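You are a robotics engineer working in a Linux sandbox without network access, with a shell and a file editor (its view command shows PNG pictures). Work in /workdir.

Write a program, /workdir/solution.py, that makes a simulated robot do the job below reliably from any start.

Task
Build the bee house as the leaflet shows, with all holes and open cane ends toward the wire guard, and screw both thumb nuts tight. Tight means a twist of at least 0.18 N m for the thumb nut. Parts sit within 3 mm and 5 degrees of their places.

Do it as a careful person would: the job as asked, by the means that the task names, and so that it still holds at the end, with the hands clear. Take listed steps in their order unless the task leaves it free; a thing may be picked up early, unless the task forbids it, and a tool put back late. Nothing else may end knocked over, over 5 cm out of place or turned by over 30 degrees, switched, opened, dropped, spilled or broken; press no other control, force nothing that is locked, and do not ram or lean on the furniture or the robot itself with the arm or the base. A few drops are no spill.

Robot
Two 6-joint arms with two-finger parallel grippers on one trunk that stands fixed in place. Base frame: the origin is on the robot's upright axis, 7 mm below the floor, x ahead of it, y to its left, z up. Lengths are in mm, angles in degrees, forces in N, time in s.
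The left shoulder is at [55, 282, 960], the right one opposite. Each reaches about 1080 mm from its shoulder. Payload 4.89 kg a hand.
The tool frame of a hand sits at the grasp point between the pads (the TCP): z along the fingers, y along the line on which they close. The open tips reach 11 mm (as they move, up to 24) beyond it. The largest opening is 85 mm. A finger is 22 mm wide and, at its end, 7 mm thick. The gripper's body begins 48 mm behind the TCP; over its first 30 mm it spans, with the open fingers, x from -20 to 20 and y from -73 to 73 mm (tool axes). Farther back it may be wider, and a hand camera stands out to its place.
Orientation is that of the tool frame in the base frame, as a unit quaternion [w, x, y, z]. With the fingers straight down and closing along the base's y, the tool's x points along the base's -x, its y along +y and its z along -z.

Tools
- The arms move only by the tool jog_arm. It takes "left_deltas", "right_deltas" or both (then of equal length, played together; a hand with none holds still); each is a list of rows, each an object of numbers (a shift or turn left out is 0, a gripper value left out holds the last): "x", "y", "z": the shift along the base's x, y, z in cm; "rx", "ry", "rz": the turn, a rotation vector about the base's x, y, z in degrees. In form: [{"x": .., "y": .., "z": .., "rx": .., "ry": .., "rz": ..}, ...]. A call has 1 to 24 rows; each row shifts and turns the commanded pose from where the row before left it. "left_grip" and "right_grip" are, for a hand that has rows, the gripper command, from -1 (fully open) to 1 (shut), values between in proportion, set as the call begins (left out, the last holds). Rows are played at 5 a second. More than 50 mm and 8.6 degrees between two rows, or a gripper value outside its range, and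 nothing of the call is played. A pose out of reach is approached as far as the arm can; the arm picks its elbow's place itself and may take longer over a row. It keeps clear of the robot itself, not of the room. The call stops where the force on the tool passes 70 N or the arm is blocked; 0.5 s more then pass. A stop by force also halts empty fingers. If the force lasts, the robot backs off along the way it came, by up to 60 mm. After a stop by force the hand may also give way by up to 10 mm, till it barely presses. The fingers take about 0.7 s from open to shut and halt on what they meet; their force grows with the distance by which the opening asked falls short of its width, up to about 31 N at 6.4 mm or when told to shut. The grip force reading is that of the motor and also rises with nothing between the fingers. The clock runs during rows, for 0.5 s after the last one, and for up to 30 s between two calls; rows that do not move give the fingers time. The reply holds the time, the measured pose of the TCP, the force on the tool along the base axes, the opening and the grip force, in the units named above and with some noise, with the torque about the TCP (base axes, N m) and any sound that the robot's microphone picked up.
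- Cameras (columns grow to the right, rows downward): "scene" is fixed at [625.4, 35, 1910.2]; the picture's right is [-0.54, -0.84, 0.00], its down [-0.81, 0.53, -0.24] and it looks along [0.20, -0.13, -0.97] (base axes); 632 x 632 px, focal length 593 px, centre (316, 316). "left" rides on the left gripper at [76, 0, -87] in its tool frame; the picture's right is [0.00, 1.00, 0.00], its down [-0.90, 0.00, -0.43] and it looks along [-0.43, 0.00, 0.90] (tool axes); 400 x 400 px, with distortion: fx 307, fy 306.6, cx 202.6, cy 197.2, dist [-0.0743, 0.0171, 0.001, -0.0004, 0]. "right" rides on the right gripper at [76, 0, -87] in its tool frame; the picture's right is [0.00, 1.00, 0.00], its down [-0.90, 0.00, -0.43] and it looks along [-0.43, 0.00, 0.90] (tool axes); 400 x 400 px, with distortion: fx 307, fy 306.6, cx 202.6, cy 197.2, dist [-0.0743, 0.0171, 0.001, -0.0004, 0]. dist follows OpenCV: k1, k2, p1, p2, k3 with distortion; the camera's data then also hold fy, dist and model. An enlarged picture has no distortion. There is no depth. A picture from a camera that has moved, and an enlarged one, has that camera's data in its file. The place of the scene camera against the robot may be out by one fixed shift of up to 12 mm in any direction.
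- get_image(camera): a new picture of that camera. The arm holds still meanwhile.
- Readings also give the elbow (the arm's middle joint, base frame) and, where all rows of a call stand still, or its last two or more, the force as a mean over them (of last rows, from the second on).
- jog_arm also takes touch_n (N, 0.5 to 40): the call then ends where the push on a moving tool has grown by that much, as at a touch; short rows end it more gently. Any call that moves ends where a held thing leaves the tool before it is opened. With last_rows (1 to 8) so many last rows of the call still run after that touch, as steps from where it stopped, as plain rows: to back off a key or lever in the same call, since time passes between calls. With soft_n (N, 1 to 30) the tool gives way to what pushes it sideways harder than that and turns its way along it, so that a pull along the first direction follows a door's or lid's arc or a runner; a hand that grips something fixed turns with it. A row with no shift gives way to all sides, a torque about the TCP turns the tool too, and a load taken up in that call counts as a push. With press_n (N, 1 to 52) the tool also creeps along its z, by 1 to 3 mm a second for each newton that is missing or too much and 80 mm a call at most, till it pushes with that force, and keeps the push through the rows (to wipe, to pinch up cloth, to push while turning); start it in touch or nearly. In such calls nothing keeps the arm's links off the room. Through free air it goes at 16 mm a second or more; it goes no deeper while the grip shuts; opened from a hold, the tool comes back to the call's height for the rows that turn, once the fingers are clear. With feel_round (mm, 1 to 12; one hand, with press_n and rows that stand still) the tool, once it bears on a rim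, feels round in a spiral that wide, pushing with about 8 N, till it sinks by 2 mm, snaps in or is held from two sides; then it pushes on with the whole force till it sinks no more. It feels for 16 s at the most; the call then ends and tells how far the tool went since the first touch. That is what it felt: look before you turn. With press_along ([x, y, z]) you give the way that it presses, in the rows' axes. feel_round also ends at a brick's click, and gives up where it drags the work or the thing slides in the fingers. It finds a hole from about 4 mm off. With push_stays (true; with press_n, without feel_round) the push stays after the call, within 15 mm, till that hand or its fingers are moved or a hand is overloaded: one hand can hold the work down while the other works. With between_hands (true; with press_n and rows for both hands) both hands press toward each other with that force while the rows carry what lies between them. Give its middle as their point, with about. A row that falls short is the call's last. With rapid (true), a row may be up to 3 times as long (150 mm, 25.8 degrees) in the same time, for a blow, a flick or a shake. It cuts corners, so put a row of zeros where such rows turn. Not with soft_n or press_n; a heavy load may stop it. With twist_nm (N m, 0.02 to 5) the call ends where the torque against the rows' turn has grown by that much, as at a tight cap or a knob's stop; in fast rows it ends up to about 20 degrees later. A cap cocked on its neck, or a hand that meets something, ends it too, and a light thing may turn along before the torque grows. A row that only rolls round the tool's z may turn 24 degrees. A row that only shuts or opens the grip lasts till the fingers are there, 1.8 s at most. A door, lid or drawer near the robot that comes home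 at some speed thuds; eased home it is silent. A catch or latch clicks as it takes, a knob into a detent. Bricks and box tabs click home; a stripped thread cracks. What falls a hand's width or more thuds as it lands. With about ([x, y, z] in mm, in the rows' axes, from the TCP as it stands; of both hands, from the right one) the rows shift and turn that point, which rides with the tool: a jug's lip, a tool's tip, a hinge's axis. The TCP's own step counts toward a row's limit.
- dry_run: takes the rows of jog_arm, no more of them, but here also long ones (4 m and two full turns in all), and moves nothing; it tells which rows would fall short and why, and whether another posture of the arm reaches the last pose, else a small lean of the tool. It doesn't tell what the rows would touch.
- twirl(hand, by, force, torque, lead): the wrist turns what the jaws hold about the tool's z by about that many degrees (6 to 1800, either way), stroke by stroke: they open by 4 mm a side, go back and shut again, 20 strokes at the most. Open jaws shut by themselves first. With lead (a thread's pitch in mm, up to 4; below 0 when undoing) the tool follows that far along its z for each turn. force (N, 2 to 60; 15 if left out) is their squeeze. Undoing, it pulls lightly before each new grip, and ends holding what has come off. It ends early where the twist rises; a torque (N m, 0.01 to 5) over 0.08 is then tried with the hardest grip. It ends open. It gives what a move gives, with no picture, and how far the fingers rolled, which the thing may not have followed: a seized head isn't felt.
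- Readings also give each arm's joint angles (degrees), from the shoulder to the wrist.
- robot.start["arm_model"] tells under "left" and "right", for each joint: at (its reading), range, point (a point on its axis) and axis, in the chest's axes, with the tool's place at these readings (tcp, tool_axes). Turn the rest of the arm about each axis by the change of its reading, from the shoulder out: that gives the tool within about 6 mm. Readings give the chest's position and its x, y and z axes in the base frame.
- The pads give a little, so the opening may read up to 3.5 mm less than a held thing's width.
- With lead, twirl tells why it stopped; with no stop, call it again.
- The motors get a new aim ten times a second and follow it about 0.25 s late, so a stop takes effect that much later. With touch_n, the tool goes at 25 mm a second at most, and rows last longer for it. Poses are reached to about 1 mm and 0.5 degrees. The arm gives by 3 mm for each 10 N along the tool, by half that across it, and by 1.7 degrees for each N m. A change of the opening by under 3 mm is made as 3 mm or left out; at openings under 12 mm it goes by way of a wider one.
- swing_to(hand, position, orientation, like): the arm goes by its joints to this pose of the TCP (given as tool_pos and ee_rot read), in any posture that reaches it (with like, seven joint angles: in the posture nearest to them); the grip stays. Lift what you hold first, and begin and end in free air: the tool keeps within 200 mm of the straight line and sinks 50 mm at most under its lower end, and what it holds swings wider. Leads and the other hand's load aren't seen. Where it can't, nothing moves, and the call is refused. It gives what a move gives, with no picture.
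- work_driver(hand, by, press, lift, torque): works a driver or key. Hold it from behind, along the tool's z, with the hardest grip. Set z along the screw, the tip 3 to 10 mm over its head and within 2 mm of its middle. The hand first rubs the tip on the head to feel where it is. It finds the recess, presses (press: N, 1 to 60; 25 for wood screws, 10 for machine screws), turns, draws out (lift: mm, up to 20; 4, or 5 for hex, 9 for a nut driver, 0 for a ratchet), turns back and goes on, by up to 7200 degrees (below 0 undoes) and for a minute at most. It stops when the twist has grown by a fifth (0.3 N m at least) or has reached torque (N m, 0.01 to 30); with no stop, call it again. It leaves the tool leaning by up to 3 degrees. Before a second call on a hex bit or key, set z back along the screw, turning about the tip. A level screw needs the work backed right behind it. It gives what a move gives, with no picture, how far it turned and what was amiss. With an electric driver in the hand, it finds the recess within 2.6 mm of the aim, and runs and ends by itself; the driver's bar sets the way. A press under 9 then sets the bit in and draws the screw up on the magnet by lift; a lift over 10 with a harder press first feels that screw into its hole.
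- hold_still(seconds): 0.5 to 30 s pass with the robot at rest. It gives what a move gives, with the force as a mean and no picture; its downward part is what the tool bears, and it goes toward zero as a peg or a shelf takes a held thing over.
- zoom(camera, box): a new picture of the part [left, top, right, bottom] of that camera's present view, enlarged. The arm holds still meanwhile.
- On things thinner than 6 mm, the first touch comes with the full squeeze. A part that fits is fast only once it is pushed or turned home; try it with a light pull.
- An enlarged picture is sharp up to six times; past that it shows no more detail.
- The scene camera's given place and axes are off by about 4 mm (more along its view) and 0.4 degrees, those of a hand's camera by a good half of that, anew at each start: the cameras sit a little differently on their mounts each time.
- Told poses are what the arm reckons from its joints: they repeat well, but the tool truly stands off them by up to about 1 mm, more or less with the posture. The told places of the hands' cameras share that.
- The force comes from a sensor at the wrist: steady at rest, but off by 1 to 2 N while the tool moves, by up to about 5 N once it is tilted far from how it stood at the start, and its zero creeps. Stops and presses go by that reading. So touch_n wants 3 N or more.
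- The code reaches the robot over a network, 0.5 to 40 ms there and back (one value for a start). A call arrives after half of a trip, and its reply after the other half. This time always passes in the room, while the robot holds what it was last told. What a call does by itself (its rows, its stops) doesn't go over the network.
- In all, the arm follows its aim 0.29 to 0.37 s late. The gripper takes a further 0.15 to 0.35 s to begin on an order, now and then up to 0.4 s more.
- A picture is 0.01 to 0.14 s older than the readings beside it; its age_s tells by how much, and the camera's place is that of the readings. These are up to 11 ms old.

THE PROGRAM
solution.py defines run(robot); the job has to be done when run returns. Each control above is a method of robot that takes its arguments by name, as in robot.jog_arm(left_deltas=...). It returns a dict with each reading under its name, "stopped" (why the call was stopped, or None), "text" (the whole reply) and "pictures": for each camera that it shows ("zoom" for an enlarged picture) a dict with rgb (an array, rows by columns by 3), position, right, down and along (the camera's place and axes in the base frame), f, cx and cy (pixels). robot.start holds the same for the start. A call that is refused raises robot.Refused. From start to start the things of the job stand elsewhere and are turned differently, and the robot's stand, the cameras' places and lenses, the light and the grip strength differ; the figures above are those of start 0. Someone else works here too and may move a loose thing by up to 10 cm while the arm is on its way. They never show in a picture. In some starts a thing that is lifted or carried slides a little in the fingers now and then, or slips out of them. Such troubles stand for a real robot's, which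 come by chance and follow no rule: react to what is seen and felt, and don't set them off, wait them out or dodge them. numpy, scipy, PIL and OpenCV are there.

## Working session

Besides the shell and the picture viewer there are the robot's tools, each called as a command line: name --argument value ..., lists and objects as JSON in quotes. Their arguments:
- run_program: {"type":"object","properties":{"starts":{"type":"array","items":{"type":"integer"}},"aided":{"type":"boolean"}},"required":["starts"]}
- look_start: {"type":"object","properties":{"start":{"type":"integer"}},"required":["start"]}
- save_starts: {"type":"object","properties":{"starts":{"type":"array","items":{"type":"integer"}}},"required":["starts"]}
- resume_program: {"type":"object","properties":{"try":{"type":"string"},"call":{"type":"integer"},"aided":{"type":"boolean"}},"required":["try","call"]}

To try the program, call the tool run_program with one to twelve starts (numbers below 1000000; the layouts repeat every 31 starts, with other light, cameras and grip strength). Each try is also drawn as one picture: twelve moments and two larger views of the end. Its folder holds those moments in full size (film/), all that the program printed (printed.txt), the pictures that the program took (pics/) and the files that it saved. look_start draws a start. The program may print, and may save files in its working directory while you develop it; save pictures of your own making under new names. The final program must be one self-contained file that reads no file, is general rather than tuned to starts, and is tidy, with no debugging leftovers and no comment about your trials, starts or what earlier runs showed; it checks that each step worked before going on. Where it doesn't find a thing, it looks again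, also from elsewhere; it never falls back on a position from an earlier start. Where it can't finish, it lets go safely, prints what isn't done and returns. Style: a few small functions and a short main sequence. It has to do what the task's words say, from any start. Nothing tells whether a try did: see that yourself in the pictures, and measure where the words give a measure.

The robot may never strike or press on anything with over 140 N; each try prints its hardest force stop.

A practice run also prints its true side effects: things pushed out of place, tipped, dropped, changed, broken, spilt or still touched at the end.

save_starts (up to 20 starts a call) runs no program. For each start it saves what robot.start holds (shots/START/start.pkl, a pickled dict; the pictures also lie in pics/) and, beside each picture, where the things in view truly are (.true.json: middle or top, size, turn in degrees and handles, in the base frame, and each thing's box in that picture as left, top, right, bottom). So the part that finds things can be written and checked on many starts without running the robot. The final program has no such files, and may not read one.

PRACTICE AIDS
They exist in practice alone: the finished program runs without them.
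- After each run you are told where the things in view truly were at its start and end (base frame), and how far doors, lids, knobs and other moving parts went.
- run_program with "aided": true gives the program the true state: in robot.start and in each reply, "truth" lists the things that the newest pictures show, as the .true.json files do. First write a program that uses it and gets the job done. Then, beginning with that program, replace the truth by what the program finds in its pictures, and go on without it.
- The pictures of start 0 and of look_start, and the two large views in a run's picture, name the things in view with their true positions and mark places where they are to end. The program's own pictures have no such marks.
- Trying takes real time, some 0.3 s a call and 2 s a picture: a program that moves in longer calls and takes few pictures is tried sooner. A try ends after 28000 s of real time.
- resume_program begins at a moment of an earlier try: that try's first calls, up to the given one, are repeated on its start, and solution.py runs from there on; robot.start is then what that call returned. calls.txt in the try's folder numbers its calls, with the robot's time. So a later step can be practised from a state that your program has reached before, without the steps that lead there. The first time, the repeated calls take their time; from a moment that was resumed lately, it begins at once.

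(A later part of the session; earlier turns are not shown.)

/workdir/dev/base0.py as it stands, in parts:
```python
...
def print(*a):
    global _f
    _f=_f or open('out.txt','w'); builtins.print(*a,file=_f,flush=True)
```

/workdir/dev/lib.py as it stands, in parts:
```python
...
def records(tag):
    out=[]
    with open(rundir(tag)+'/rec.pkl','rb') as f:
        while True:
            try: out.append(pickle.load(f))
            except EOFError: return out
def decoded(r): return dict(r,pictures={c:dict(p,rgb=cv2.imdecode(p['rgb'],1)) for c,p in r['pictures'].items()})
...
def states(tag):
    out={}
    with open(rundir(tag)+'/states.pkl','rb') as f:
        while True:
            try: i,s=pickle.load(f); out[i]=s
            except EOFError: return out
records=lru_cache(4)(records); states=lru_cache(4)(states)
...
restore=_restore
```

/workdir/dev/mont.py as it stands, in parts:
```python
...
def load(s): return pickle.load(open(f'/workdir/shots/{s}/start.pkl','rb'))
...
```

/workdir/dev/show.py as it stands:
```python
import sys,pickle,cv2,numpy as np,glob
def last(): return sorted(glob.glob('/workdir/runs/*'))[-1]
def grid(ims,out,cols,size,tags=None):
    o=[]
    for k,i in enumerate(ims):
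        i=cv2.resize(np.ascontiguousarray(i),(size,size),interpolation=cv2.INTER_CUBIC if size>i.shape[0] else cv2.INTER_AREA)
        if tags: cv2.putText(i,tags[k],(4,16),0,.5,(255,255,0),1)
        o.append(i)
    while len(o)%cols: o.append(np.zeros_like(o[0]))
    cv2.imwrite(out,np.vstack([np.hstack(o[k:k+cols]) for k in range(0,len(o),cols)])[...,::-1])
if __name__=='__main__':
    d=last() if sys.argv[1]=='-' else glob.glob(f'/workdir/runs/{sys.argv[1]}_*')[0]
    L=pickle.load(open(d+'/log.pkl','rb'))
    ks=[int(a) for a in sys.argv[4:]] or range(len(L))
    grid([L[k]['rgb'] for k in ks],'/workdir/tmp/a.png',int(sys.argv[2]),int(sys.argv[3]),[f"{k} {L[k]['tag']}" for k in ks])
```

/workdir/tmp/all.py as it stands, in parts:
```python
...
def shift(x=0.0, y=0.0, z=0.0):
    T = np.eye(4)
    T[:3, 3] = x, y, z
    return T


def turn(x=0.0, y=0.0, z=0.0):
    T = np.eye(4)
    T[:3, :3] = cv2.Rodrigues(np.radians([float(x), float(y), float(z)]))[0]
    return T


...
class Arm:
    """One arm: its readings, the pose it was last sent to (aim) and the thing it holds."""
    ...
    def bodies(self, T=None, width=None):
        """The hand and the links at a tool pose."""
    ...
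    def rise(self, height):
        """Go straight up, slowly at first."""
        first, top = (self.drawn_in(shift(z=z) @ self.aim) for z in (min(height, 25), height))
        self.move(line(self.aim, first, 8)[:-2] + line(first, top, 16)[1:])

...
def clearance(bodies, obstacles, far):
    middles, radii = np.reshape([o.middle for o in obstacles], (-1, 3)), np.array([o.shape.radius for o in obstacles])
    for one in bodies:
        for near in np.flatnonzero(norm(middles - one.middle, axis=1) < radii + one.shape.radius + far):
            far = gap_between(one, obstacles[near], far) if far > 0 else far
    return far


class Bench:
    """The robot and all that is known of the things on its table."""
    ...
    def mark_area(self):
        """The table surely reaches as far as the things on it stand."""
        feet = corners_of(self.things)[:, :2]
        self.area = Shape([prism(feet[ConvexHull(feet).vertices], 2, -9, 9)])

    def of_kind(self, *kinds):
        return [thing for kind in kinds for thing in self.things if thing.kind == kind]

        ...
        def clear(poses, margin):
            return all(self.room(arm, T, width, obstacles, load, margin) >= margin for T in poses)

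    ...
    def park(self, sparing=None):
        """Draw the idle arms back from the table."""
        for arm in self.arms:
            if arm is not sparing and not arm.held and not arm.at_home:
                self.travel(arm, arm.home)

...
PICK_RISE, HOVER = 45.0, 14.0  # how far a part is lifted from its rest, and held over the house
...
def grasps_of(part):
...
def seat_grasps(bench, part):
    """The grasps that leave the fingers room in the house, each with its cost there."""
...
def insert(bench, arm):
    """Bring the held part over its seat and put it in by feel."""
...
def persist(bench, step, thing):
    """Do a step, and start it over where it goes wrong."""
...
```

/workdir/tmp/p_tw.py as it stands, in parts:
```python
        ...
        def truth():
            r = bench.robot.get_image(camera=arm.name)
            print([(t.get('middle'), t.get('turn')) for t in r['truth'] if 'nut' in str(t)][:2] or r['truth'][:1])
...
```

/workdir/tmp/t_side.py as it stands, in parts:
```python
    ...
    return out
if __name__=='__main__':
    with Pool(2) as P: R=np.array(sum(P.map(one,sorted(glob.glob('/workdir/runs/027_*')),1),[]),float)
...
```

```bash
cd /workdir; ls runs/042_start283; tail -70 runs/042_start283/calls.txt | cut -c1-400
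```

```text
calls.txt
film
film.png
pics
printed.txt
solution.py
516 1236.3 s jog_arm
517 1240.6 s jog_arm
518 1241.6 s jog_arm
519 1244.7 s jog_arm
520 1250.8 s jog_arm
521 1253.9 s jog_arm
522 1253.9 s zoom
523 1260.6 s jog_arm
524 1262.7 s jog_arm
525 1268.0 s jog_arm
526 1268.0 s zoom
527 1272.1 s jog_arm
528 1272.1 s zoom
529 1278.2 s jog_arm
530 1283.8 s jog_arm
531 1288.5 s jog_arm
532 1289.4 s jog_arm
533 1290.7 s jog_arm
534 1293.8 s jog_arm
535 1299.6 s jog_arm
536 1301.7 s jog_arm
537 1301.7 s zoom
538 1308.5 s jog_arm
539 1311.6 s jog_arm
540 1316.9 s jog_arm
541 1316.9 s zoom
542 1322.9 s jog_arm
543 1328.6 s jog_arm
544 1332.9 s jog_arm
545 1334.2 s jog_arm
546 1337.2 s jog_arm
547 1343.3 s jog_arm
548 1346.4 s jog_arm
549 1346.4 s zoom
550 1353.2 s jog_arm
551 1355.3 s jog_arm
552 1360.6 s jog_arm
553 1360.6 s zoom
554 1366.6 s jog_arm
555 1372.3 s jog_arm
556 1377.0 s jog_arm
557 1377.9 s jog_arm
558 1379.4 s jog_arm
559 1382.5 s jog_arm
560 1388.3 s jog_arm
561 1390.4 s jog_arm
562 1390.4 s zoom
563 1397.2 s jog_arm
564 1400.3 s jog_arm
565 1405.7 s jog_arm
566 1405.7 s zoom
567 1411.7 s jog_arm
568 1417.3 s jog_arm
569 1421.4 s jog_arm
570 1422.5 s jog_arm
571 1425.6 s jog_arm
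572 1431.4 s jog_arm
573 1434.5 s jog_arm
574 1434.5 s zoom
575 1441.2 s jog_arm
576 1443.3 s jog_arm
577 1448.7 s jog_arm
578 1448.7 s zoom
579 1454.7 s jog_arm
580 1460.3 s jog_arm
581 1464.8 s jog_arm
582 1466.1 s jog_arm
583 1469.2 s jog_arm
584 1474.8 s jog_arm
585 1480.1 s jog_arm
```

View /workdir/runs/042_start283/film.png

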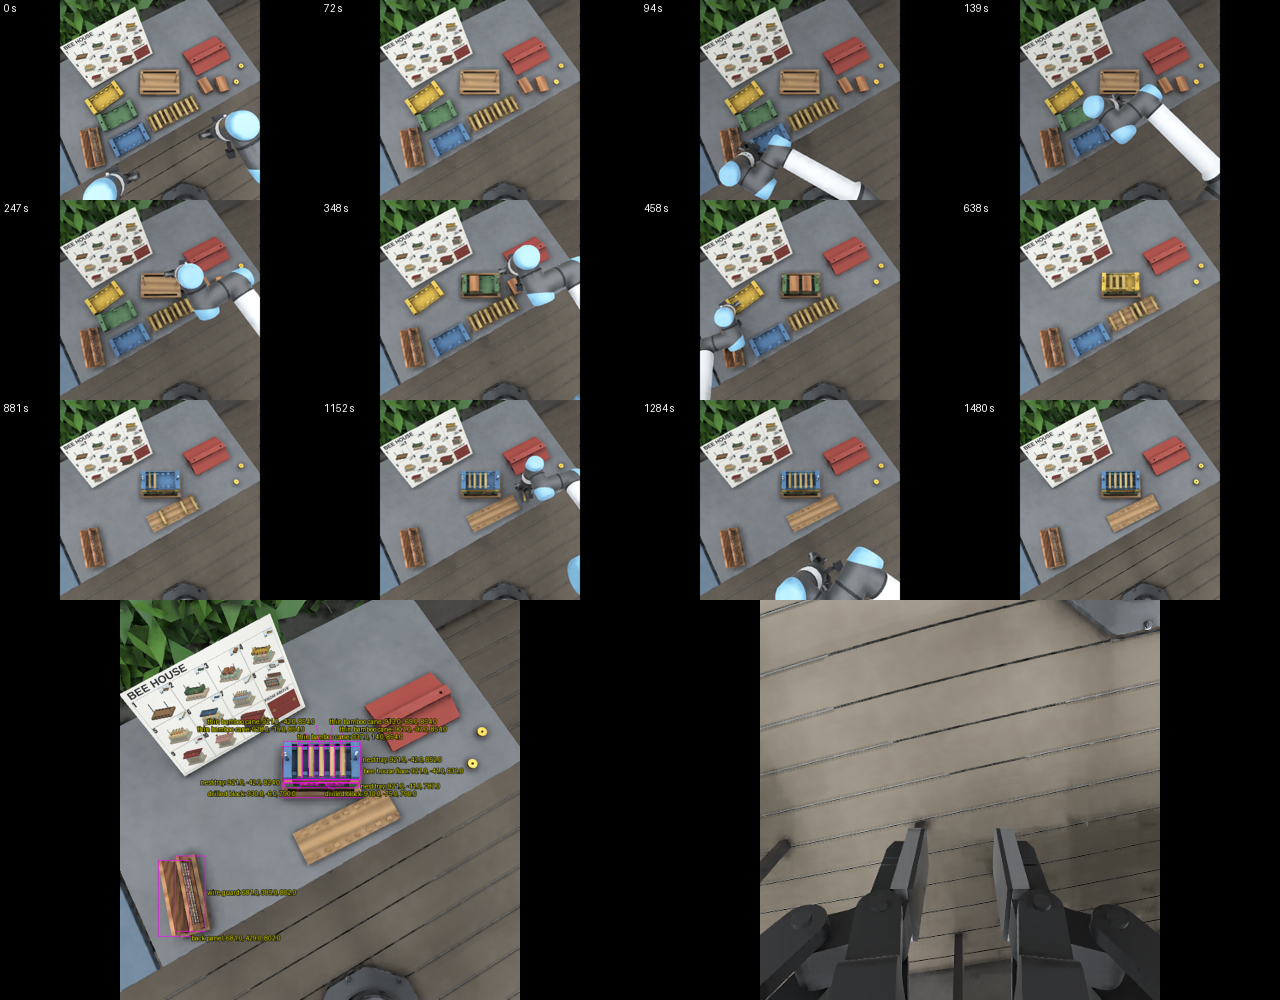

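```bash
cd /workdir && cat src/40_arm.py; cat dev/wrap.py dev/mkresume.py dev/state.py
```

```text
# ---------------------------------------------------------------------------------------- arms

DOWN = turn(y=180)
ROW_UNITS = np.array([10, 10, 10, 1, 1, 1])
UPPER_ARM, FOREARM, WRIST_OFFSET, WRIST_LINK, HAND_LENGTH = 425.0, 392.0, 134.0, 100.0, 242.0
LINK_SIZES = (UPPER_ARM + 60, 75), (FOREARM + 60, 68), (WRIST_OFFSET + 55, 66), (WRIST_LINK + 55, 66), (110, 48)
LINKS = [Shape(cylinders=[((0, 0, -65), (0, 0, length), radius)]) for length, radius in LINK_SIZES]


def tip_of(width):
    """How far the finger tips reach beyond the TCP at an opening."""
    return np.sqrt(57.49 ** 2 - (width / 2 - 5.7) ** 2) - 33


@lru_cache(None)
def hand_shape(width):
    h, t = width / 2, tip_of(width)
    finger = [(11, [(h, t), (h + 6.6, t), (h + 6.6, t - 37.5), (h, t - 37.5)]),
              (7.5, [(h + 5, t - 6.3), (h + 11.1, t - 6.3), (h + 13.1, t - 11.3), (h + 13.1, t - 38), (h + 5, t - 38)]),
              (14, [(h + 1, t - 38), (h + 14, t - 38), (h + 32, t - 45), (h + 38, t - 60), (h / 2, t - 60)]),
              (18, [(h / 2, t - 60), (h + 38, t - 60), (64 + h / 5, -66), (64 + h / 5, -92), (5, -92)])]
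    solids = [prism([(s * y, z) for y, z in outline], 0, -x, x) for x, outline in finger for s in SIDES]
    solids += [prism([(-20, -48), (20, -48), (42, -80), (42, -100), (-42, -100), (-42, -80)], 0, -20, 20),
               prism([(63, -92), (84, -82), (100, -106), (78, -117)], 1, -15, 15),
               prism([(30, -118), (72, -98), (76, -106), (30, -128)], 1, -6, 6), box(-56, -30, -17, 17, -122, -83)]
    return Shape(solids, [((0, 0, -135), (0, 0, -97), 38.5)])


@lru_cache(None)
def pad_shape(width):
    """The pads as the hand's own camera sees them."""
    h, t = width / 2, tip_of(width)
    outline = [(-11, t - 37.5), (11, t - 37.5), (11, t - 4), (7, t), (-7, t), (-11, t - 4)]
    return Shape([prism(outline, 1, s * h, s * (h + 1.6)) for s in SIDES],
                 marks=[box(11, 11, s * (h + 1.6), s * (h + 6.7), t - 37.5, t - 4)[[1, 2, 6, 5]] for s in SIDES])


def body(shape, T):
    """A passing stand-in for a piece of the robot or for what it carries."""
    thing = Thing("robot", "robot", shape, [])
    thing.T = T
    return thing


def pointing(start, end, y=(0.31, 0.57, 0.76)):
    z = unit(end - start)
    x = unit(np.cross(y, z))
    return np.vstack([np.c_[x, np.cross(z, x), z, start], [0, 0, 0, 1]])


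def line(A, B, pace=45.0, long_way=False):
    """Eased poses from A to B.  What is level at both ends stays level."""
    q = Rotation.from_matrix((B @ inv(A))[:3, :3]).as_quat()
    yaw = wrapped(2 * bearing(q[[3, 2]]))
    tilt, way = turn_of(turn(z=-yaw) @ B @ inv(A)), B[:3, 3] - A[:3, 3]
    yaw -= long_way * np.copysign(360, yaw)
    count = int(max(norm(way) / pace, np.hypot(yaw, norm(tilt)) / min(8.2, pace / 3)))
    parts = np.cumsum([0.3, 0.7, *[1] * count, 0.6, 0.3, 0.1]) / (count + 2)
    return [moved(moved(A, np.r_[part * way, part * tilt]), np.r_[0, 0, 0, 0, 0, part * yaw]) for part in parts]


def is_askew(T):
    """Whether one finger is higher than the other at a tool pose."""
    return abs(T[2, 1]) > 0.12


def short_of(T, distance):
    """A pose on the way to a hold: over it, or behind it if it is askew."""
    return T @ shift(z=-distance) if is_askew(T) else shift(z=distance) @ T


class Arm:
    """One arm: its readings, the pose it was last sent to (aim) and the thing it holds."""

    def __init__(self, robot, name):
        self.robot, self.name, self.held, self.grasp = robot, name, None, None
        self.shoulder = np.add(robot.start["chest position"], robot.start["arm_model"][name]["point"][0])
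        self.side = np.sign(self.shoulder[1])
        self.home = shift(*self.shoulder + [310, 30 * self.side, -90]) @ DOWN
        self.read(robot.start)
        self.aim = self.T
        self.camera = Camera(robot, name, self)

    def read(self, reply):
        self.T = shift(*reply[f"{self.name}_tool_pos"])
        self.T[:3, :3] = Rotation.from_quat(np.roll(reply[f"{self.name}_ee_rot"], -1)).as_matrix()
        self.force, self.torque = (np.array(reply[f"{self.name}_ft_{what}"]) for what in ("force", "torque"))
        self.width = float(np.clip(reply[f"{self.name}_grip_width"], 0, 86))
        if self.held:
            self.held.T = self.T @ inv(self.grasp)

    @property
    def at_home(self):
        return norm(self.T[:3, 3] - self.home[:3, 3]) < 10

    def wrist_of(self, T):
        """For tool poses: the wrist's three joints from the forearm on, and the elbow's axis."""
        last = T[..., :3, 3] - HAND_LENGTH * T[..., :3, 2]
        x, y, _ = np.moveaxis(last - self.shoulder, -1, 0)
        heading = np.arctan2(y, x) + self.side * np.arcsin(WRIST_OFFSET / np.maximum(np.hypot(x, y), WRIST_OFFSET))
        axis = np.stack([-np.sin(heading), np.cos(heading), 0 * heading], -1)
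        middle = last - WRIST_LINK * unit(np.cross(T[..., :3, 2], axis))
        return middle + self.side * WRIST_OFFSET * axis, middle, last, axis

    def spin_of(self, T):
        _, middle, last, _ = self.wrist_of(T)
        return bearing([((middle - last) * T[..., :3, k]).sum(-1) for k in (0, 1)])

    def elbow_of(self, wrist, axis):
        way, span = unit(wrist - self.shoulder), norm(wrist - self.shoulder, axis=-1, keepdims=True)
        foot = np.minimum(UPPER_ARM, (UPPER_ARM ** 2 - FOREARM ** 2 + span ** 2) / (2 * span))
        return self.shoulder + foot * way + np.sqrt(UPPER_ARM ** 2 - foot ** 2) * np.cross(way, axis)

    def spare_reach(self, T):
        """How much farther the arm could stretch at tool poses; below 0 where it can't take them."""
        def pitch(link):
            return bearing([np.cross(link, axis)[..., 2], link[..., 2]])

        first, middle, last, axis = self.wrist_of(T)
        span, bend = first - self.shoulder, pitch(last - middle) - pitch(first - self.elbow_of(first, axis))
        easy = (abs(self.spin_of(T)) < 171) & (abs((axis * T[..., :3, 2]).sum(-1)) < 0.9)
        easy &= (bend < 177) & (np.cross(span, axis)[..., 2] > 150) & (norm(middle[..., :2], axis=-1) > 225)
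        return np.where(easy, UPPER_ARM + FOREARM - 7 - norm(span, axis=-1), -999.0)

    def drawn_in(self, T):
        """The pose, shifted level toward the shoulder as far as the arm's length demands."""
        span = self.wrist_of(T)[0] - self.shoulder
        excess = norm(span[:2]) - np.sqrt(max(0, (UPPER_ARM + FOREARM - 7.5) ** 2 - span[2] ** 2))
        return shift(*-max(0, excess) * unit(span[:2])) @ T

    def bodies(self, T=None, width=None):
        """The hand and the links at a tool pose."""
        T, width = self.T if T is None else T, self.width if width is None else width
        first, middle, last, axis = self.wrist_of(T)
        elbow = self.elbow_of(first, axis)
        ends = [(self.shoulder + middle - first, elbow + middle - first), (elbow, first), (first, middle),
                (middle, last), (last, T[:3, 3])]
        return [body(hand_shape(round(width)), T)] + [body(link, pointing(*end)) for link, end in zip(LINKS, ends)]

    def row(self, T):
        """The row that moves the aim on to a pose."""
        row = (step_between(self.aim, T) / ROW_UNITS).round(2)
        self.aim = moved(self.aim, row * ROW_UNITS)
        return dict(zip(("x", "y", "z", "rx", "ry", "rz"), row.tolist()))

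    def jog(self, poses, width=None, **options):
        """Go through the poses, five a second.  Returns why the arm stopped short, or None."""
        if width is not None:
            options[f"{self.name}_grip"] = float(np.clip(1 - 2 * width / 85, -1, 1))
        for start in range(0, len(poses), 24):
            options[f"{self.name}_deltas"] = [self.row(T) for T in poses[start:start + 24]]
            reply = self.robot.jog_arm(**options)
            self.read(reply)
            if reply["stopped"]:
                self.aim = self.T
                if "left the tool" in reply["stopped"]:
                    self.held = None
                    raise Trouble(f"something slipped out of the {self.name} hand")
                return reply["stopped"]
        return None

    def move(self, poses, width=None):
        """Go through the poses in free air."""
        stop = self.jog(poses + poses[-1:], width)
        if stop or norm(self.T[:3, 3] - self.aim[:3, 3]) > 6:
            self.aim = self.T
            raise Trouble(f"the {self.name} arm stopped short ({stop})")

    def grip(self, width):
        self.jog([self.aim], width)

    def rise(self, height):
        """Go straight up, slowly at first."""
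        first, top = (self.drawn_in(shift(z=z) @ self.aim) for z in (min(height, 25), height))
        self.move(line(self.aim, first, 8)[:-2] + line(first, top, 16)[1:])

    def let_go(self, opening, height):
        self.held = None
        self.grip(max(opening, self.width + 4))
        if is_askew(self.aim):
            self.move(line(self.aim, short_of(self.aim, height), 10))
        self.rise(height)

    def rub(self, poses):
        """Go through the poses pressing lightly down, as far as that works, and lift off."""
        with suppress(Trouble):  # a loss of touch is reported as a slip
            self.jog([self.aim] * 2 + poses, press_n=6, press_along=[0, 0, -1])
        with suppress(Trouble):
            self.jog(line(self.aim, shift(z=15) @ self.aim, 6))
        self.aim = self.T

    def settle(self, T):
        """Come to a pose as closely as the joints' play allows, by dropping onto it anew."""
        self.move(line(self.aim, T, 20))
        points = placed(inv(self.grasp), self.held.shape.corners * [0.8, 0.8, 0]) if self.held else np.zeros((1, 3))
        for k in range(6):
            if norm((placed(self.T, points) - placed(T, points))[:, :2], axis=1).max() < 0.6 + 0.05 * k:
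                break
            self.move([shift(z=4) @ self.aim, moved(self.aim, 0.5 * step_between(self.T, T))])
        note('settled', k, step_between(self.T, T))

    def lower(self, depth, force=5.0, way=-UP):
        """Go down, or another way, by feel.  Returns how much of the depth was left at the touch."""
        goal = self.T[:3, 3] @ way + depth
        heights = np.r_[np.arange(depth, 9, -5.0)[1:], np.arange(min(8, depth - 1), 0, -2.0), 0]
        self.jog([shift(*(depth - height) * way) @ self.aim for height in heights], touch_n=force)
        note('lowered', depth, 'left', round(goal - self.T[:3, 3] @ way, 1), self.force, self.torque)
        return goal - self.T[:3, 3] @ way


# ---- development recorder
import pickle, traceback, builtins, time as _time
_out = []
def note(*a):
    if not _out: _out.append(open('out.txt', 'w'))
    np.set_printoptions(suppress=True, precision=2, linewidth=200)
    builtins.print('[%d %.0fs]' % (len(_Rec.log), _Rec.now), *a, file=_out[0], flush=True)
class _Rec:
    log, now = [], 0
    def __init__(s, robot):
        s._r, s.start, s.Refused = robot, robot.start, robot.Refused
        s._f = open('rec.pkl', 'wb'); s._put('start', {}, robot.start); _Rec.log = []
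    def _put(s, n, k, r):
        r = dict(r); r['pictures'] = {c: dict(p, rgb=cv2.imencode('.png', p['rgb'])[1]) for c, p in (r.get('pictures') or {}).items()}
        pickle.dump((n, k, r), s._f); s._f.flush(); _Rec.log.append(n); _Rec.now = r.get('time', _Rec.now)
    def __getattr__(s, n):
        def call(**k):
            r = getattr(s._r, n)(**k); s._put(n, k, r); return r
        return call
_look, _states = Bench.look, []
def _looked(b, *a, **k):
    v = _look(b, *a, **k)
    if not _states: _states.append(open('states.pkl', 'wb'))
    pickle.dump((len(_Rec.log), _dump(b)), _states[0]); _states[0].flush()
    return v
Bench.look = _looked
_run = run
def run(robot):
    t, c = _time.time(), _time.process_time(); _out.clear(); _states.clear()
    try: _run(_Rec(robot))
    except Exception: note(traceback.format_exc()); print(traceback.format_exc()[-250:])
    print('real %.0f s, cpu %.0f s, calls %d' % (_time.time() - t, _time.process_time() - c, len(_Rec.log)))
# mkresume.py TAG CALL body.py -> builds solution.py that restores the last state before CALL and runs body's probe(bench)
from lib import *
import base64,os
tag,call=sys.argv[1],int(sys.argv[2]); S=states(tag); k=max(i for i in S if i<=call); L=records(sys.argv[4] if len(sys.argv)>4 else tag)
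st=decoded(L[0][2]); st={a:b for a,b in st.items() if a not in('truth','text')}; st['pictures']={c:dict(p,rgb=[0]*len(p['rgb'])) for c,p in st['pictures'].items()}
blob=base64.b64encode(pickle.dumps((S[k],st))).decode()
open('/workdir/tmp/probe.py','w').write(f'''
import base64, pickle
_S,_start=pickle.loads(base64.b64decode("{blob}"))
def resumed(robot):
    now=robot.start; robot.start=_start; b=Bench(robot); _restore(b,_S)
    for a in b.arms:
        if a.held and (now[a.name+'_grip_width']<3 or now[a.name+'_grasp_force']<3): a.held=None
        a.read(now); a.aim=a.T
    return b
'''+open(sys.argv[3]).read()+'\ndef run(robot): probe(resumed(robot))\n')
os.system('/workdir/dev/build.sh dev tmp/probe.py'); print('state',k)

def _dump(b):
    ix = lambda t: None if t is None else b.things.index(t)
    return dict(things=[(t.T, ix(t.holder)) for t in b.things], table=b.table, edge=b.edge, area=b.area and b.area.corners[:, :2],
                cams=[(c.T, c.cast, c.fixing, dict(c.lens, rgb=[0] * len(c.lens['rgb']))) for c in [b.scene] + [a.camera for a in b.arms]],
                arms=[(a.T, a.aim, a.width, ix(a.held), a.grasp) for a in b.arms])
def _restore(b, s):
    th = lambda i: None if i is None else b.things[i]
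    for t, (T, h) in zip(b.things, s['things']): t.T, t.holder = T, th(h)
    b.table, b.edge = s["table"], s.get("edge", b.edge)
    if s['area'] is not None: b.area = Shape([prism(s['area'][ConvexHull(s['area']).vertices], 2, -9, 9)])
    for c, v in zip([b.scene] + [a.camera for a in b.arms], s['cams']): c.T, c.cast, c.fixing, c.lens = v
    for a, v in zip(b.arms, s['arms']): a.T, a.aim, a.width, a.held, a.grasp = *v[:3], th(v[3]), v[4]
```

```bash
cd /workdir && cat > solution.py <<'E'
def run(robot):
    print(robot.start["text"])
    import cv2
    r = robot.get_image(camera="scene")
E
```

```text
(no output)
```

resume_program --try "042_start283" --call 531

```text
start 283: the program ran to its end; ended at 1289 s after 1 calls; force stops 0; side effects: none; picture: runs/043_start283/film.png
truly, at the start (base frame, mm): bee house floor middle [942.0, -41.0, 830.0], turned -106.0 degrees; nest tray middle [815.0, 242.0, 763.0], turned -79.0 degrees; drilled block middle [847.0, -290.0, 758.0], turned -79.0 degrees; drilled block middle [828.0, -385.0, 758.0], turned -90.0 degrees; nest tray middle [940.0, 291.0, 756.0], turned -69.0 degrees; thick bamboo cane middle [726.0, 32.0, 756.0], turned -79.0 degrees; thick bamboo cane middle [739.0, -32.0, 756.0], turned -79.0 degrees; thick bamboo cane middle [751.0, -97.0, 756.0], turned 101.0 degrees; thick bamboo cane middle [764.0, -165.0, 756.0], turned -79.0 degrees; nest tray middle [668.0, 210.0, 754.0], turned -77.0 degrees; thin bamboo cane middle [721.0, 62.0, 754.0], turned -79.0 degrees; thin bamboo cane middle [733.0, -3.0, 754.0], turned 101.0 degrees; thin bamboo cane middle [746.0, -67.0, 754.0], turned -79.0 degrees; thin bamboo cane middle [758.0, -132.0, 754.0], turned -79.0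 degrees; thin bamboo cane middle [771.0, -197.0, 754.0], turned -79.0 degrees; back panel middle [681.0, 429.0, 802.0], turned 0.0 degrees
truly, at the end (base frame, mm): bee house floor middle [921.0, -41.0, 830.0], turned -106.0 degrees; nest tray middle [921.0, -41.0, 787.0], turned -106.0 degrees; drilled block middle [910.0, -75.0, 790.0], turned -105.0 degrees; drilled block middle [930.0, -6.0, 790.0], turned -106.0 degrees; nest tray middle [921.0, -42.0, 824.0], turned -106.0 degrees; thick bamboo cane middle [935.0, 9.0, 826.0], turned -105.0 degrees; thick bamboo cane middle [916.0, -58.0, 826.0], turned -105.0 degrees; thick bamboo cane middle [908.0, -93.0, 826.0], turned -106.0 degrees; nest tray middle [921.0, -42.0, 852.0], turned -106.0 degrees; thin bamboo cane middle [937.0, 14.0, 854.0], turned -106.0 degrees; thin bamboo cane middle [907.0, -97.0, 854.0], turned -106.0 degrees; thin bamboo cane middle [928.0, -15.0, 854.0], turned -106.0 degrees; thin bamboo cane middle [913.0, -69.0, 854.0], turned -106.0 degrees; thin bamboo cane middle [921.0, -42.0, 854.0], turned -105.0 degrees; back panel middle [681.0, 429.0, 802.0], turned 0.0 degrees; wire guard middle [681.0, 385.0, 802.0], turned 0.0 degrees
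time: 1288.5
left_tool_pos: [370.0, 450.3, 870.0]
left_ee_rot: [0.002, 0.0, 1.0, 0.001]
left_ft_force: [-0.3, 0.5, -0.1]
left_ft_torque: [-0.11, 0.0, 0.02]
left_grip_width: 85.3
left_grasp_force: 0.1
left_joint angles: [-31.1, -15.8, 0.0, 146.8, 131.2, 90.0, -31.0]
left_elbow: [-35.0, 353.8, 1368.9]
right_tool_pos: [622.0, 386.1, 962.7]
right_ee_rot: [-0.002, 0.915, -0.003, 0.404]
right_ft_force: [0.6, 3.5, 1.8]
right_ft_torque: [-0.32, 0.25, -0.32]
right_grip_width: 23.5
right_grasp_force: 0.1
right_joint angles: [55.9, 72.5, 0.0, 19.6, 123.7, 127.7, -134.8]
right_elbow: [281.1, -79.8, 1088.0]
right hand out of reach, approached as far as the arm can: row 20 (row 20: the arm would meet the other arm; short by 24.0 mm and 0.0 degrees)
right joints allow a turn about the tool's z of: [310.0, -40.0]
chest position: [-0.2, 0.1, 960.0]
chest axes: [[1.0, 0.0, 0.0], [0.0, 1.0, 0.0], [0.0, 0.0, 1.0]]
```

save_starts --starts '[283]'

```text
shots/283: start.pkl, pics/000_scene.true.json, pics/000_right.true.json, pics/000_left.true.json
```

```bash
cd /workdir && cp tmp/solution_042.py solution.py; cat dev/coarse.py; ls runs/*/states.pkl | wc -l; ls -la runs/*/states.pkl | awk '$5>400000{print $9}' | tr '\n' ' '; nproc; cat dev/moves.py
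```

```text
from lib import *
import lib
for s in eval(sys.argv[1]):
    class R: start=load(s)
    t0=time.time(); b=Bench(R); fill_holders(b); T=truth(s); res=[]
    v=View(R.start['pictures']['scene'],b.scene,b.things+[x for a in b.arms for x in a.bodies()])
    for t in [b.leaflet,*b.of_kind("roof", "floor"), b.rack, *b.of_kind("tray"), b.stand, *b.of_kind("block", "nut")]:
        m=search_table(v,b.lot(t),t.rests[0],740.); tr=[x for x in T if t.name.split()[-1] in x['name']]
        d=min([norm(np.subtract(x['centre'],t.middle)[:2]) for x in tr],default=None)
        res.append('%s%2d%s'%(t.name[0],m*100,' ' if d is None or d<30 else '!'))
        if m<FOUND: put(b.lot(t),NOWHERE)
        else: v.ignore(b.lot(t))
    print('%6d'%s,' '.join(res),'%.0fs'%(time.time()-t0),flush=True)
    cv2.imwrite(f'/workdir/tmp/co{s}.png',overlay(v,b.things,632)[...,::-1])
97
runs/014_start7/states.pkl runs/015_start62/states.pkl runs/015_start63/states.pkl runs/015_start64/states.pkl runs/015_start65/states.pkl runs/015_start67/states.pkl runs/015_start69/states.pkl runs/015_start73/states.pkl runs/015_start74/states.pkl runs/019_start62/states.pkl runs/019_start64/states.pkl runs/019_start65/states.pkl runs/019_start66/states.pkl runs/019_start70/states.pkl runs/019_start71/states.pkl runs/019_start72/states.pkl runs/019_start73/states.pkl runs/019_start74/states.pkl runs/019_start75/states.pkl runs/019_start77/states.pkl runs/019_start79/states.pkl runs/023_start62/states.pkl runs/023_start64/states.pkl runs/023_start65/states.pkl runs/023_start70/states.pkl runs/023_start72/states.pkl runs/023_start74/states.pkl runs/023_start75/states.pkl runs/023_start79/states.pkl runs/023_start80/states.pkl runs/023_start81/states.pkl runs/023_start82/states.pkl runs/026_start200/states.pkl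 runs/026_start201/states.pkl runs/026_start202/states.pkl runs/026_start203/states.pkl runs/026_start204/states.pkl runs/026_start205/states.pkl runs/026_start206/states.pkl runs/026_start207/states.pkl runs/026_start208/states.pkl runs/026_start209/states.pkl runs/026_start210/states.pkl runs/026_start211/states.pkl runs/027_start212/states.pkl runs/027_start213/states.pkl runs/027_start214/states.pkl runs/027_start215/states.pkl runs/027_start216/states.pkl runs/027_start217/states.pkl runs/027_start218/states.pkl runs/027_start219/states.pkl runs/027_start220/states.pkl runs/027_start221/states.pkl runs/027_start222/states.pkl runs/027_start223/states.pkl runs/033_start247/states.pkl runs/033_start248/states.pkl runs/033_start249/states.pkl runs/033_start250/states.pkl runs/033_start251/states.pkl runs/033_start252/states.pkl runs/033_start253/states.pkl runs/033_start254/states.pkl runs/033_start255/states.pkl runs/033_start256/states.pkl runs/033_start257/states.pkl runs/033_start258/states.pkl runs/037_start255/states.pkl runs/038_start256/states.pkl runs/041_start249/states.pkl runs/041_start250/states.pkl runs/041_start251/states.pkl runs/041_start253/states.pkl runs/041_start254/states.pkl runs/041_start260/states.pkl runs/041_start262/states.pkl runs/041_start265/states.pkl runs/041_start267/states.pkl runs/041_start269/states.pkl runs/041_start272/states.pkl 2
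# where things jumped between truths while not being held
from lib import *
for d in sorted(glob.glob(f'/workdir/runs/{sys.argv[1]}*')):
    L=records(d.split('/')[-1]); prev=None; out=[]
    for i,(n,k,r) in enumerate(L):
        t=r.get('truth')
        if t and 'floor' in t[0]['name']:
            if prev and (norm(np.subtract(prev['centre'],t[0]['centre']))>3 or abs(wrapped(prev['yaw']-t[0]['yaw']))>1): out.append((i,np.subtract(t[0]['centre'],prev['centre']).tolist(),t[0]['yaw']-prev['yaw']))
            prev=t[0]
    print(d[-11:],out)
```

```bash
cd /workdir && cat > tmp/t.py <<'E'
import sys; sys.path.insert(0,"/workdir/dev")
from lib import *
import os
S=sorted(int(s) for s in os.listdir('/workdir/shots'))
by={}
for s in S:
    f=[x for x in truth(s) if 'floor' in x['name']]
    p=[x for x in truth(s) if 'back panel' in x['name']]
    if f: by.setdefault(s%31,[]).append((s,[round(v) for v in f[0]['centre']],round(f[0]['yaw']),[round(v) for v in p[0]['centre'][:2]] if p else None))
for k in sorted(by): print(k,by[k])
E
python tmp/t.py; head -60 runs/033_start252/out.txt | cut -c1-170 | tail -25; grep -n "direct\|relay\|floor \[" runs/033_start252/out.txt | cut -c1-150
```

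```text
0 [(0, [912, -150, 836], 90, [953, 354]), (31, [912, -150, 831], 90, [953, 354]), (124, [912, -150, 827], 90, [953, 354])]
1 [(1, [908, -198, 822], 6, [786, 253]), (32, [908, -198, 824], 6, [786, 253]), (125, [908, -198, 819], 6, [786, 253]), (500000, [908, -198, 829], 6, [786, 253])]
2 [(2, [881, -168, 823], -95, [835, 370]), (33, [881, -168, 825], -95, [835, 370]), (126, [881, -168, 837], -95, [835, 369]), (500001, [881, -168, 837], -95, [835, 369])]
3 [(3, [883, 127, 828], -177, [777, 572]), (34, [883, 127, 828], -177, [777, 572]), (127, [883, 127, 838], -177, [777, 572]), (500002, [883, 127, 822], -177, [777, 572])]
4 [(4, [942, -41, 831], -106, [681, 429]), (35, [942, -41, 838], -106, [681, 429]), (128, [942, -41, 826], -106, [681, 429]), (283, [942, -41, 830], -106, [681, 429]), (500003, [942, -41, 833], -106, [681, 429])]
5 [(5, [895, -198, 835], -81, [970, 275]), (36, [895, -198, 828], -81, [970, 275]), (129, [895, -198, 835], -81, [970, 275]), (500004, [895, -198, 837], -81, [970, 275])]
6 [(6, [841, -301, 827], 88, [911, 246]), (37, [841, -300, 821], 88, [911, 247]), (130, [841, -301, 819], 88, [911, 246]), (500005, [841, -301, 828], 88, [911, 246])]
7 [(7, [896, -34, 829], 94, [940, 417]), (38, [896, -34, 823], 94, [940, 417]), (100, [896, -34, 821], 94, [940, 417]), (131, [896, -34, 824], 94, [940, 417]), (500006, [896, -34, 837], 94, [940, 417])]
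8 [(8, [920, -38, 828], -67, [761, 397]), (39, [920, -38, 833], -67, [761, 397]), (101, [920, -38, 834], -67, [761, 397]), (132, [920, -38, 836], -67, [761, 397]), (500007, [920, -38, 821], -67, [761, 398])]
9 [(9, [904, -1, 825], -78, [818, 468]), (102, [904, -1, 832], -78, [818, 468]), (133, [904, -1, 822], -78, [818, 468]), (500008, [904, -1, 837], -78, [818, 468])]
10 [(10, [915, -6, 833], -78, [729, 446]), (103, [915, -6, 819], -78, [729, 446]), (134, [915, -6, 823], -78, [729, 446]), (500009, [915, -6, 830], -78, [729, 446])]
11 [(11, [865, -114, 819], -84, [864, 370]), (104, [865, -114, 824], -84, [864, 370]), (135, [865, -114, 823], -84, [864, 370]), (500010, [865, -114, 822], -84, [864, 370])]
12 [(12, [878, 19, 821], -172, [716, 440]), (105, [878, 19, 836], -172, [716, 440]), (136, [878, 19, 831], -172, [716, 440]), (500011, [878, 19, 827], -172, [716, 440])]
13 [(13, [925, -222, 827], 86, [843, 341]), (75, [925, -222, 823], 86, [843, 341]), (106, [925, -222, 826], 86, [843, 341]), (137, [925, -222, 832], 86, [843, 341]), (500012, [925, -222, 831], 86, [843, 341])]
14 [(14, [883, -139, 835], 158, [910, 301]), (107, [883, -139, 835], 158, [910, 301]), (138, [883, -139, 829], 158, [910, 301]), (500013, [883, -139, 822], 158, [910, 301])]
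15 [(15, [919, 35, 829], -162, [830, 533]), (108, [919, 35, 827], -162, [830, 533]), (139, [919, 36, 826], -162, [830, 533]), (500014, [919, 35, 827], -162, [830, 533])]
16 [(16, [922, -174, 826], 78, [996, 325]), (78, [922, -174, 830], 78, [997, 324]), (109, [922, -174, 831], 78, [996, 325]), (202, [922, -174, 825], 78, [997, 324]), (233, [922, -174, 825], 78, [997, 324]), (500015, [922, -174, 837], 78, [996, 325])]
17 [(17, [930, 141, 831], -7, [771, 580]), (110, [930, 142, 820], -7, [770, 580]), (500016, [930, 141, 824], -7, [771, 580])]
18 [(18, [838, -304, 829], -177, [986, 194]), (111, [838, -304, 830], -177, [986, 194]), (500017, [838, -304, 833], -177, [986, 193])]
19 [(19, [840, -240, 822], -109, [923, 271]), (112, [840, -240, 822], -109, [923, 271])]
20 [(20, [904, -140, 838], 50, [898, 391]), (113, [904, -141, 823], 50, [898, 391])]
21 [(21, [878, 65, 828], -17, [696, 524]), (114, [878, 65, 819], -17, [695, 524])]
22 [(22, [896, -125, 824], -94, [813, 343]), (115, [896, -125, 831], -94, [813, 343])]
23 [(23, [903, -406, 834], -92, [998, 132]), (116, [903, -406, 836], -92, [998, 132])]
24 [(24, [894, -334, 819], 174, [815, 198]), (117, [894, -333, 821], 174, [814, 198])]
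25 [(25, [909, -277, 823], 32, [908, 223]), (118, [910, -277, 832], 32, [908, 223])]
26 [(26, [933, -227, 835], 121, [929, 278]), (119, [933, -227, 833], 121, [929, 278])]
27 [(27, [871, -154, 824], 178, [900, 314]), (120, [871, -154, 823], 178, [900, 314])]
28 [(28, [896, -123, 828], -96, [846, 355]), (121, [896, -123, 820], -96, [846, 355])]
29 [(29, [912, -111, 837], 95, [982, 358]), (122, [912, -111, 821], 95, [982, 358])]
30 [(30, [886, -285, 823], -180, [1009, 251]), (123, [886, -284, 831], -180, [1009, 251])]
[57 168s] inspect green tray left 0.85 [815.43 241.82   0.     0.     0.   -79.15] True
[59 172s] either [0.84 0.73 0.72 0.84]
[59 172s] inspect yellow tray left 0.84 [940.67 290.75   0.     0.     0.   -68.81] True
[61 178s] either [0.89 0.62 0.61 0.89]
[61 178s] inspect panel stand left 0.89 [681.75 407.19  -0.    -0.    -0.    -0.2 ] True
[63 185s] scene [-8.78 -1.22 13.13  0.32 -0.19 -0.14] 0.7522442210820532
[63 185s] thick cane 0.92 [ 30.06   1.01  15.    -0.    -0.   179.85]
[63 185s] thick cane 0.9 [-35.77  -0.67  15.     0.    -0.    -0.12]
[63 185s] thick cane 0.87 [99.48 -0.73 15.   -0.    0.    0.22]
[63 185s] thick cane 0.85 [-101.94   -0.74   15.     -0.      0.      0.02]
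[63 185s] thin cane 0.89 [66.   -0.65 12.5   0.   -0.   -0.08]
[63 185s] thin cane 0.88 [-66.21   0.81  12.5   -0.    -0.   179.96]
[63 185s] thin cane 0.87 [131.97  -0.72  12.5   -0.     0.     0.09]
[63 185s] thin cane 0.87 [-0.09 -0.74 12.5  -0.    0.    0.03]
[63 185s] thin cane 0.81 [-132.3    -0.65   12.5     0.     -0.     -0.08]
[63 185s] floor [-22.   0.   0.   0.   0.   0.] 82.59333760511721
[66 222s] confirm floor 0.86 [-0.4   1.01 -0.63 -0.    0.02  0.11] 0.4
[67 224s] settled 0 [ 0.44 -0.26 -0.11 -0.03  0.11 -0.15]
[68 226s] lowered 24 left -0.1 [1.1 0.  1.8] [-0.06  0.18  0.03]
[69 227s] gripped 12.0 [ 1.5 -0.2  1.3] [-0.11  0.13 -0.04]
[75 241s] either [0.86]
[75 241s] inspect floor right 0.86 [ 920.75  -39.39   -0.63   -0.02    0.01 -105.23] True
[75 241s] seated? green tray [-243.66 -175.5   -23.38    0.02    0.     26.08]
[75 241s] direct green tray right 2.3 [ 91.   -29.39  48.62  18.82 -18.82  88.56]
[78 250s] confirm floor 0.93 [-0.75  0.57  0.64  0.07 -0.09  0.04] 0.4
51:[63 185s] floor [-22.   0.   0.   0.   0.   0.] 82.59333760511721
59:[75 241s] direct green tray right 2.3 [ 91.   -29.39  48.62  18.82 -18.82  88.56]
70:[93 287s] direct drilled block right 2.1 [ -0.   -23.98  34.46  18.82 -18.82  88.56]
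84:[112 323s] direct drilled block right 1.3 [ -0.   -22.03  33.62   9.42  -9.42  89.64]
98:[130 359s] direct yellow tray left 1.6 [-91.   -17.39  36.62  18.82 -18.82  88.56]
109:[154 417s] direct thick cane left 1.9 [ -0.   -23.45  20.01  18.82 -18.82  88.56]
124:[184 490s] direct thick cane right 1.3 [ -0.    -5.45  20.01  18.82 -18.82  88.56]
138:[205 536s] direct thick cane right 1.2 [ -0.    -5.45  20.01  18.82 -18.82  88.56]
152:[227 582s] direct thick cane right 2.6 [ -0.   -20.79  19.4    9.42   9.42 -89.64]
166:[252 635s] direct blue tray right 1.6 [ 91.   -17.39  36.62  18.82 -18.82  88.56]
177:[272 679s] direct thin cane left 1.9 [ -0.   -23.48  21.97  18.82 -18.82  88.56]
191:[299 745s] direct thin cane left 1.4 [ -0.    -5.48  21.97  18.82 -18.82  88.56]
205:[323 801s] direct thin cane right 1.3 [ -0.    -5.48  21.97  18.82 -18.82  88.56]
219:[345 848s] direct thin cane right 1.2 [-0.   -2.8  21.36  9.42 -9.42 89.64]
233:[366 893s] direct thin cane right 2.7 [ -0.   -20.8   21.36   9.42   9.42 -89.64]
247:[390 946s] direct wire guard right 8.8 [ 60.02  -0.   116.95  73.21  -0.   164.44]
262:[416 1017s] relay back panel ['left', 'right'] 4.8 [ 740.    150.    746.96   -0.     -0.   -174.  ]
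274:[437 1083s] relay back panel ['left', 'right'] 5.0 [ 740.    150.    746.96   -0.     -0.   -174.  ]
281:[448 1116s] direct back panel right 4.7 [ 10.02  -0.   116.95  73.21  -0.   164.44]
302:[485 1212s] direct roof right 2.8 [ 20.18  -0.    55.66  37.42  -0.   176.07]
313:[503 1254s] direct thumb nut right 2.4 [  5.37  -5.37  29.31  42.09 -17.43 129.54]
324:[522 1289s] direct thumb nut right 0.6 [  1.34  -2.32  29.17  12.56  -7.25 119.49]
```

```bash
cd /workdir && cat > dev/dry.py <<'E'
# dry.py "[(layout, table, dx, dy, yaw), ...]" : kinematic run of the planner alone
import sys; sys.path.insert(0,"/workdir/dev")
import lib, os
from lib import *
def bases():
    p='/workdir/tmp/bases.pkl'
    if os.path.exists(p): return pickle.load(open(p,'rb'))
    out={}
    for d in sorted(glob.glob('/workdir/runs/*/states.pkl'),reverse=True):
        tag=d.split('/')[-2]; run,s=tag.split('_start')
        if run not in('026','027','033','041','023','019') or int(s)%31 in out: continue
        S=states(f'{run}:{s}'); ks=[k for k in S if S[k]['area'] is not None]
        if ks:
            out[int(s)%31]=S[min(ks)]
            if 'start' not in out: out['start']=decoded(records(f'{run}:{s}')[0][2])
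    pickle.dump(out,open(p,'wb')); return out
B=bases(); log=[]; VERB=len(sys.argv)>2
def note(*a):
    if a[0] in('direct','relay','floor','hook','drag','turning','TROUBLE'):
        log.append(a)
        if VERB: print(*a)
lib.note=note; lib.print=lambda *a:None
class R: start=B['start']
def jog(s,poses,width=None,**o):
    if width is not None: s.width=width
    other=next(a for a in b.arms if a is not s).bodies()
    for T in poses[::-3]:
        c=clearance(s.bodies(T),other,30)
        if c<near[0]: near[:]=c,now[0]
    s.T=s.aim=poses[-1]
    if s.held: s.held.T=s.T@inv(s.grasp)
Arm.jog=jog
class V:
    def __init__(s,c): s.camera=c; s.T=c.arm.T@c.fixing if c.arm else np.eye(4)
    def ignore(s,*a): pass
Bench.look=lambda s,c,*a:V(c)
lib.confirm=lambda *a:None; lib.either_way=lambda *a:1; lib.recheck=lambda *a:1; lib.fit=lambda *a:None
lib.refined=lambda v,t,T,*a:(1,T)
def pinch(arm,t,g): arm.width=g.width
lib.pinch=pinch
def feel_top(arm,p): arm.rise(PICK_RISE)
lib.feel_top=feel_top
def stroke(arm,nut,g): nut.T=shift(z=-3)@nut.T; return True
lib.stroke=stroke
_sd=lib.set_down
def sd(bench,arm,spot): t=arm.held; _sd(bench,arm,spot); t.T=spot
lib.set_down=sd
if __name__=='__main__':
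  for case in eval(sys.argv[1]):
    k,table,dx,dy,yaw=case
    if k not in B: print(case,'no base'); continue
    t0=time.time(); b=Bench(R); restore(b,B[k]); log.clear(); near=[30,'']; now=['']
    M=shift(800+dx,dy,table-b.table)@turn(z=yaw)@shift(-800)
    for t in b.things: t.T=M@t.T
    b.table=table; b.mark_area()
    for a in b.arms: a.T=a.aim=a.home; a.held=None
    res='ok'
    try:
        for st,t in [(place_floor,b.floor),*product([install],b.parts),*product([tighten],b.of_kind('nut'))]:
            now[0]=t.name; persist(b,st,t)
        b.park()
    except Exception as e: res='FAIL '+repr(e)
    fl=[a[1][[0,1,5]] for a in log if a[0]=='floor']
    print(case,res,'floor',*fl,'near %.0f %s'%tuple(near),[f'{a[0]} {a[1]}'+(f' {a[2]}' if a[0]=='TROUBLE' else '') for a in log if a[0] in('relay','drag','hook','TROUBLE')],'%.0fs'%(time.time()-t0),flush=True)
    grasps_of.cache_clear(); seat_grasps.cache_clear()
E
cd dev; time python dry.py "[(4,741,0,0,0)]" v; python -c "
import pickle;B=pickle.load(open('/workdir/tmp/bases.pkl','rb'));print({k:round(v['table']) for k,v in B.items() if k!='start'})"; grep -h "floor middle" /workdir/runs/033_start252/printed.txt | head -2
```

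```text
floor [-22.   0.   0.   0.   0.   0.] 81.69205253642404
direct green tray right 2.3 [ 91.   -29.39  48.62  18.82 -18.82  88.56]
direct drilled block right 2.1 [ -0.   -23.98  34.46  18.82 -18.82  88.56]
direct drilled block right 1.3 [ -0.   -22.03  33.62   9.42  -9.42  89.64]
direct yellow tray left 1.6 [-91.   -17.39  36.62  18.82 -18.82  88.56]
direct thick cane left 1.9 [ -0.   -23.45  20.01  18.82 -18.82  88.56]
direct thick cane right 1.3 [ -0.    -5.45  20.01  18.82 -18.82  88.56]
direct thick cane right 1.2 [ -0.    -5.45  20.01  18.82 -18.82  88.56]
direct thick cane right 2.6 [ -0.   -20.79  19.4    9.42   9.42 -89.64]
direct blue tray right 1.6 [ 91.   -17.39  36.62  18.82 -18.82  88.56]
direct thin cane left 1.9 [ -0.   -23.48  21.97  18.82 -18.82  88.56]
direct thin cane left 1.4 [ -0.    -5.48  21.97  18.82 -18.82  88.56]
direct thin cane right 1.3 [ -0.    -5.48  21.97  18.82 -18.82  88.56]
direct thin cane right 1.2 [-0.   -2.8  21.36  9.42 -9.42 89.64]
direct thin cane right 2.7 [ -0.   -20.8   21.36   9.42   9.42 -89.64]
direct wire guard right 8.8 [ 60.02  -0.   116.95  73.21  -0.   164.44]
relay back panel ['left', 'right'] 4.7 [ 740.  150.  741.   -0.   -0. -174.]
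direct back panel right 4.5 [ 10.02  -0.   116.95  73.21  -0.   164.44]
hook 80.0 2.3303372099148785 [ -0.    29.95  51.04  23.51 -23.51  87.75]
direct roof right 2.6 [  5.18  -0.    55.66  37.42  -0.   176.07]
direct thumb nut right 2.4 [  5.37  -5.37  29.31  42.09 -17.43 129.54]
direct thumb nut right 0.5 [  1.34  -2.32  29.17  12.56  -7.25 119.49]
turning left 2.158036817813786 [ -0.    -5.25  29.82  18.82 -18.82  88.56]
turning right 0.6383079996095091 [  1.9   -1.9   29.17  14.13  -5.85 134.39]
(4, 741, 0, 0, 0) ok floor [-22.   0.   0.] near -36 wire guard ['relay back panel', 'hook 80.0'] 44s
{24: 734, 21: 746, 19: 738, 17: 747, 14: 747, 12: 732, 6: 734, 5: 731, 3: 733, 2: 734, 1: 736, 0: 740, 10: 744, 9: 733, 8: 749, 7: 735, 4: 747, 30: 731, 29: 743, 28: 744, 27: 739, 26: 732, 25: 739, 23: 746, 22: 738, 20: 741, 18: 744, 16: 736, 15: 742, 13: 735, 11: 745}
real	0m45.515s
user	0m45.519s
sys	0m0.076s
```

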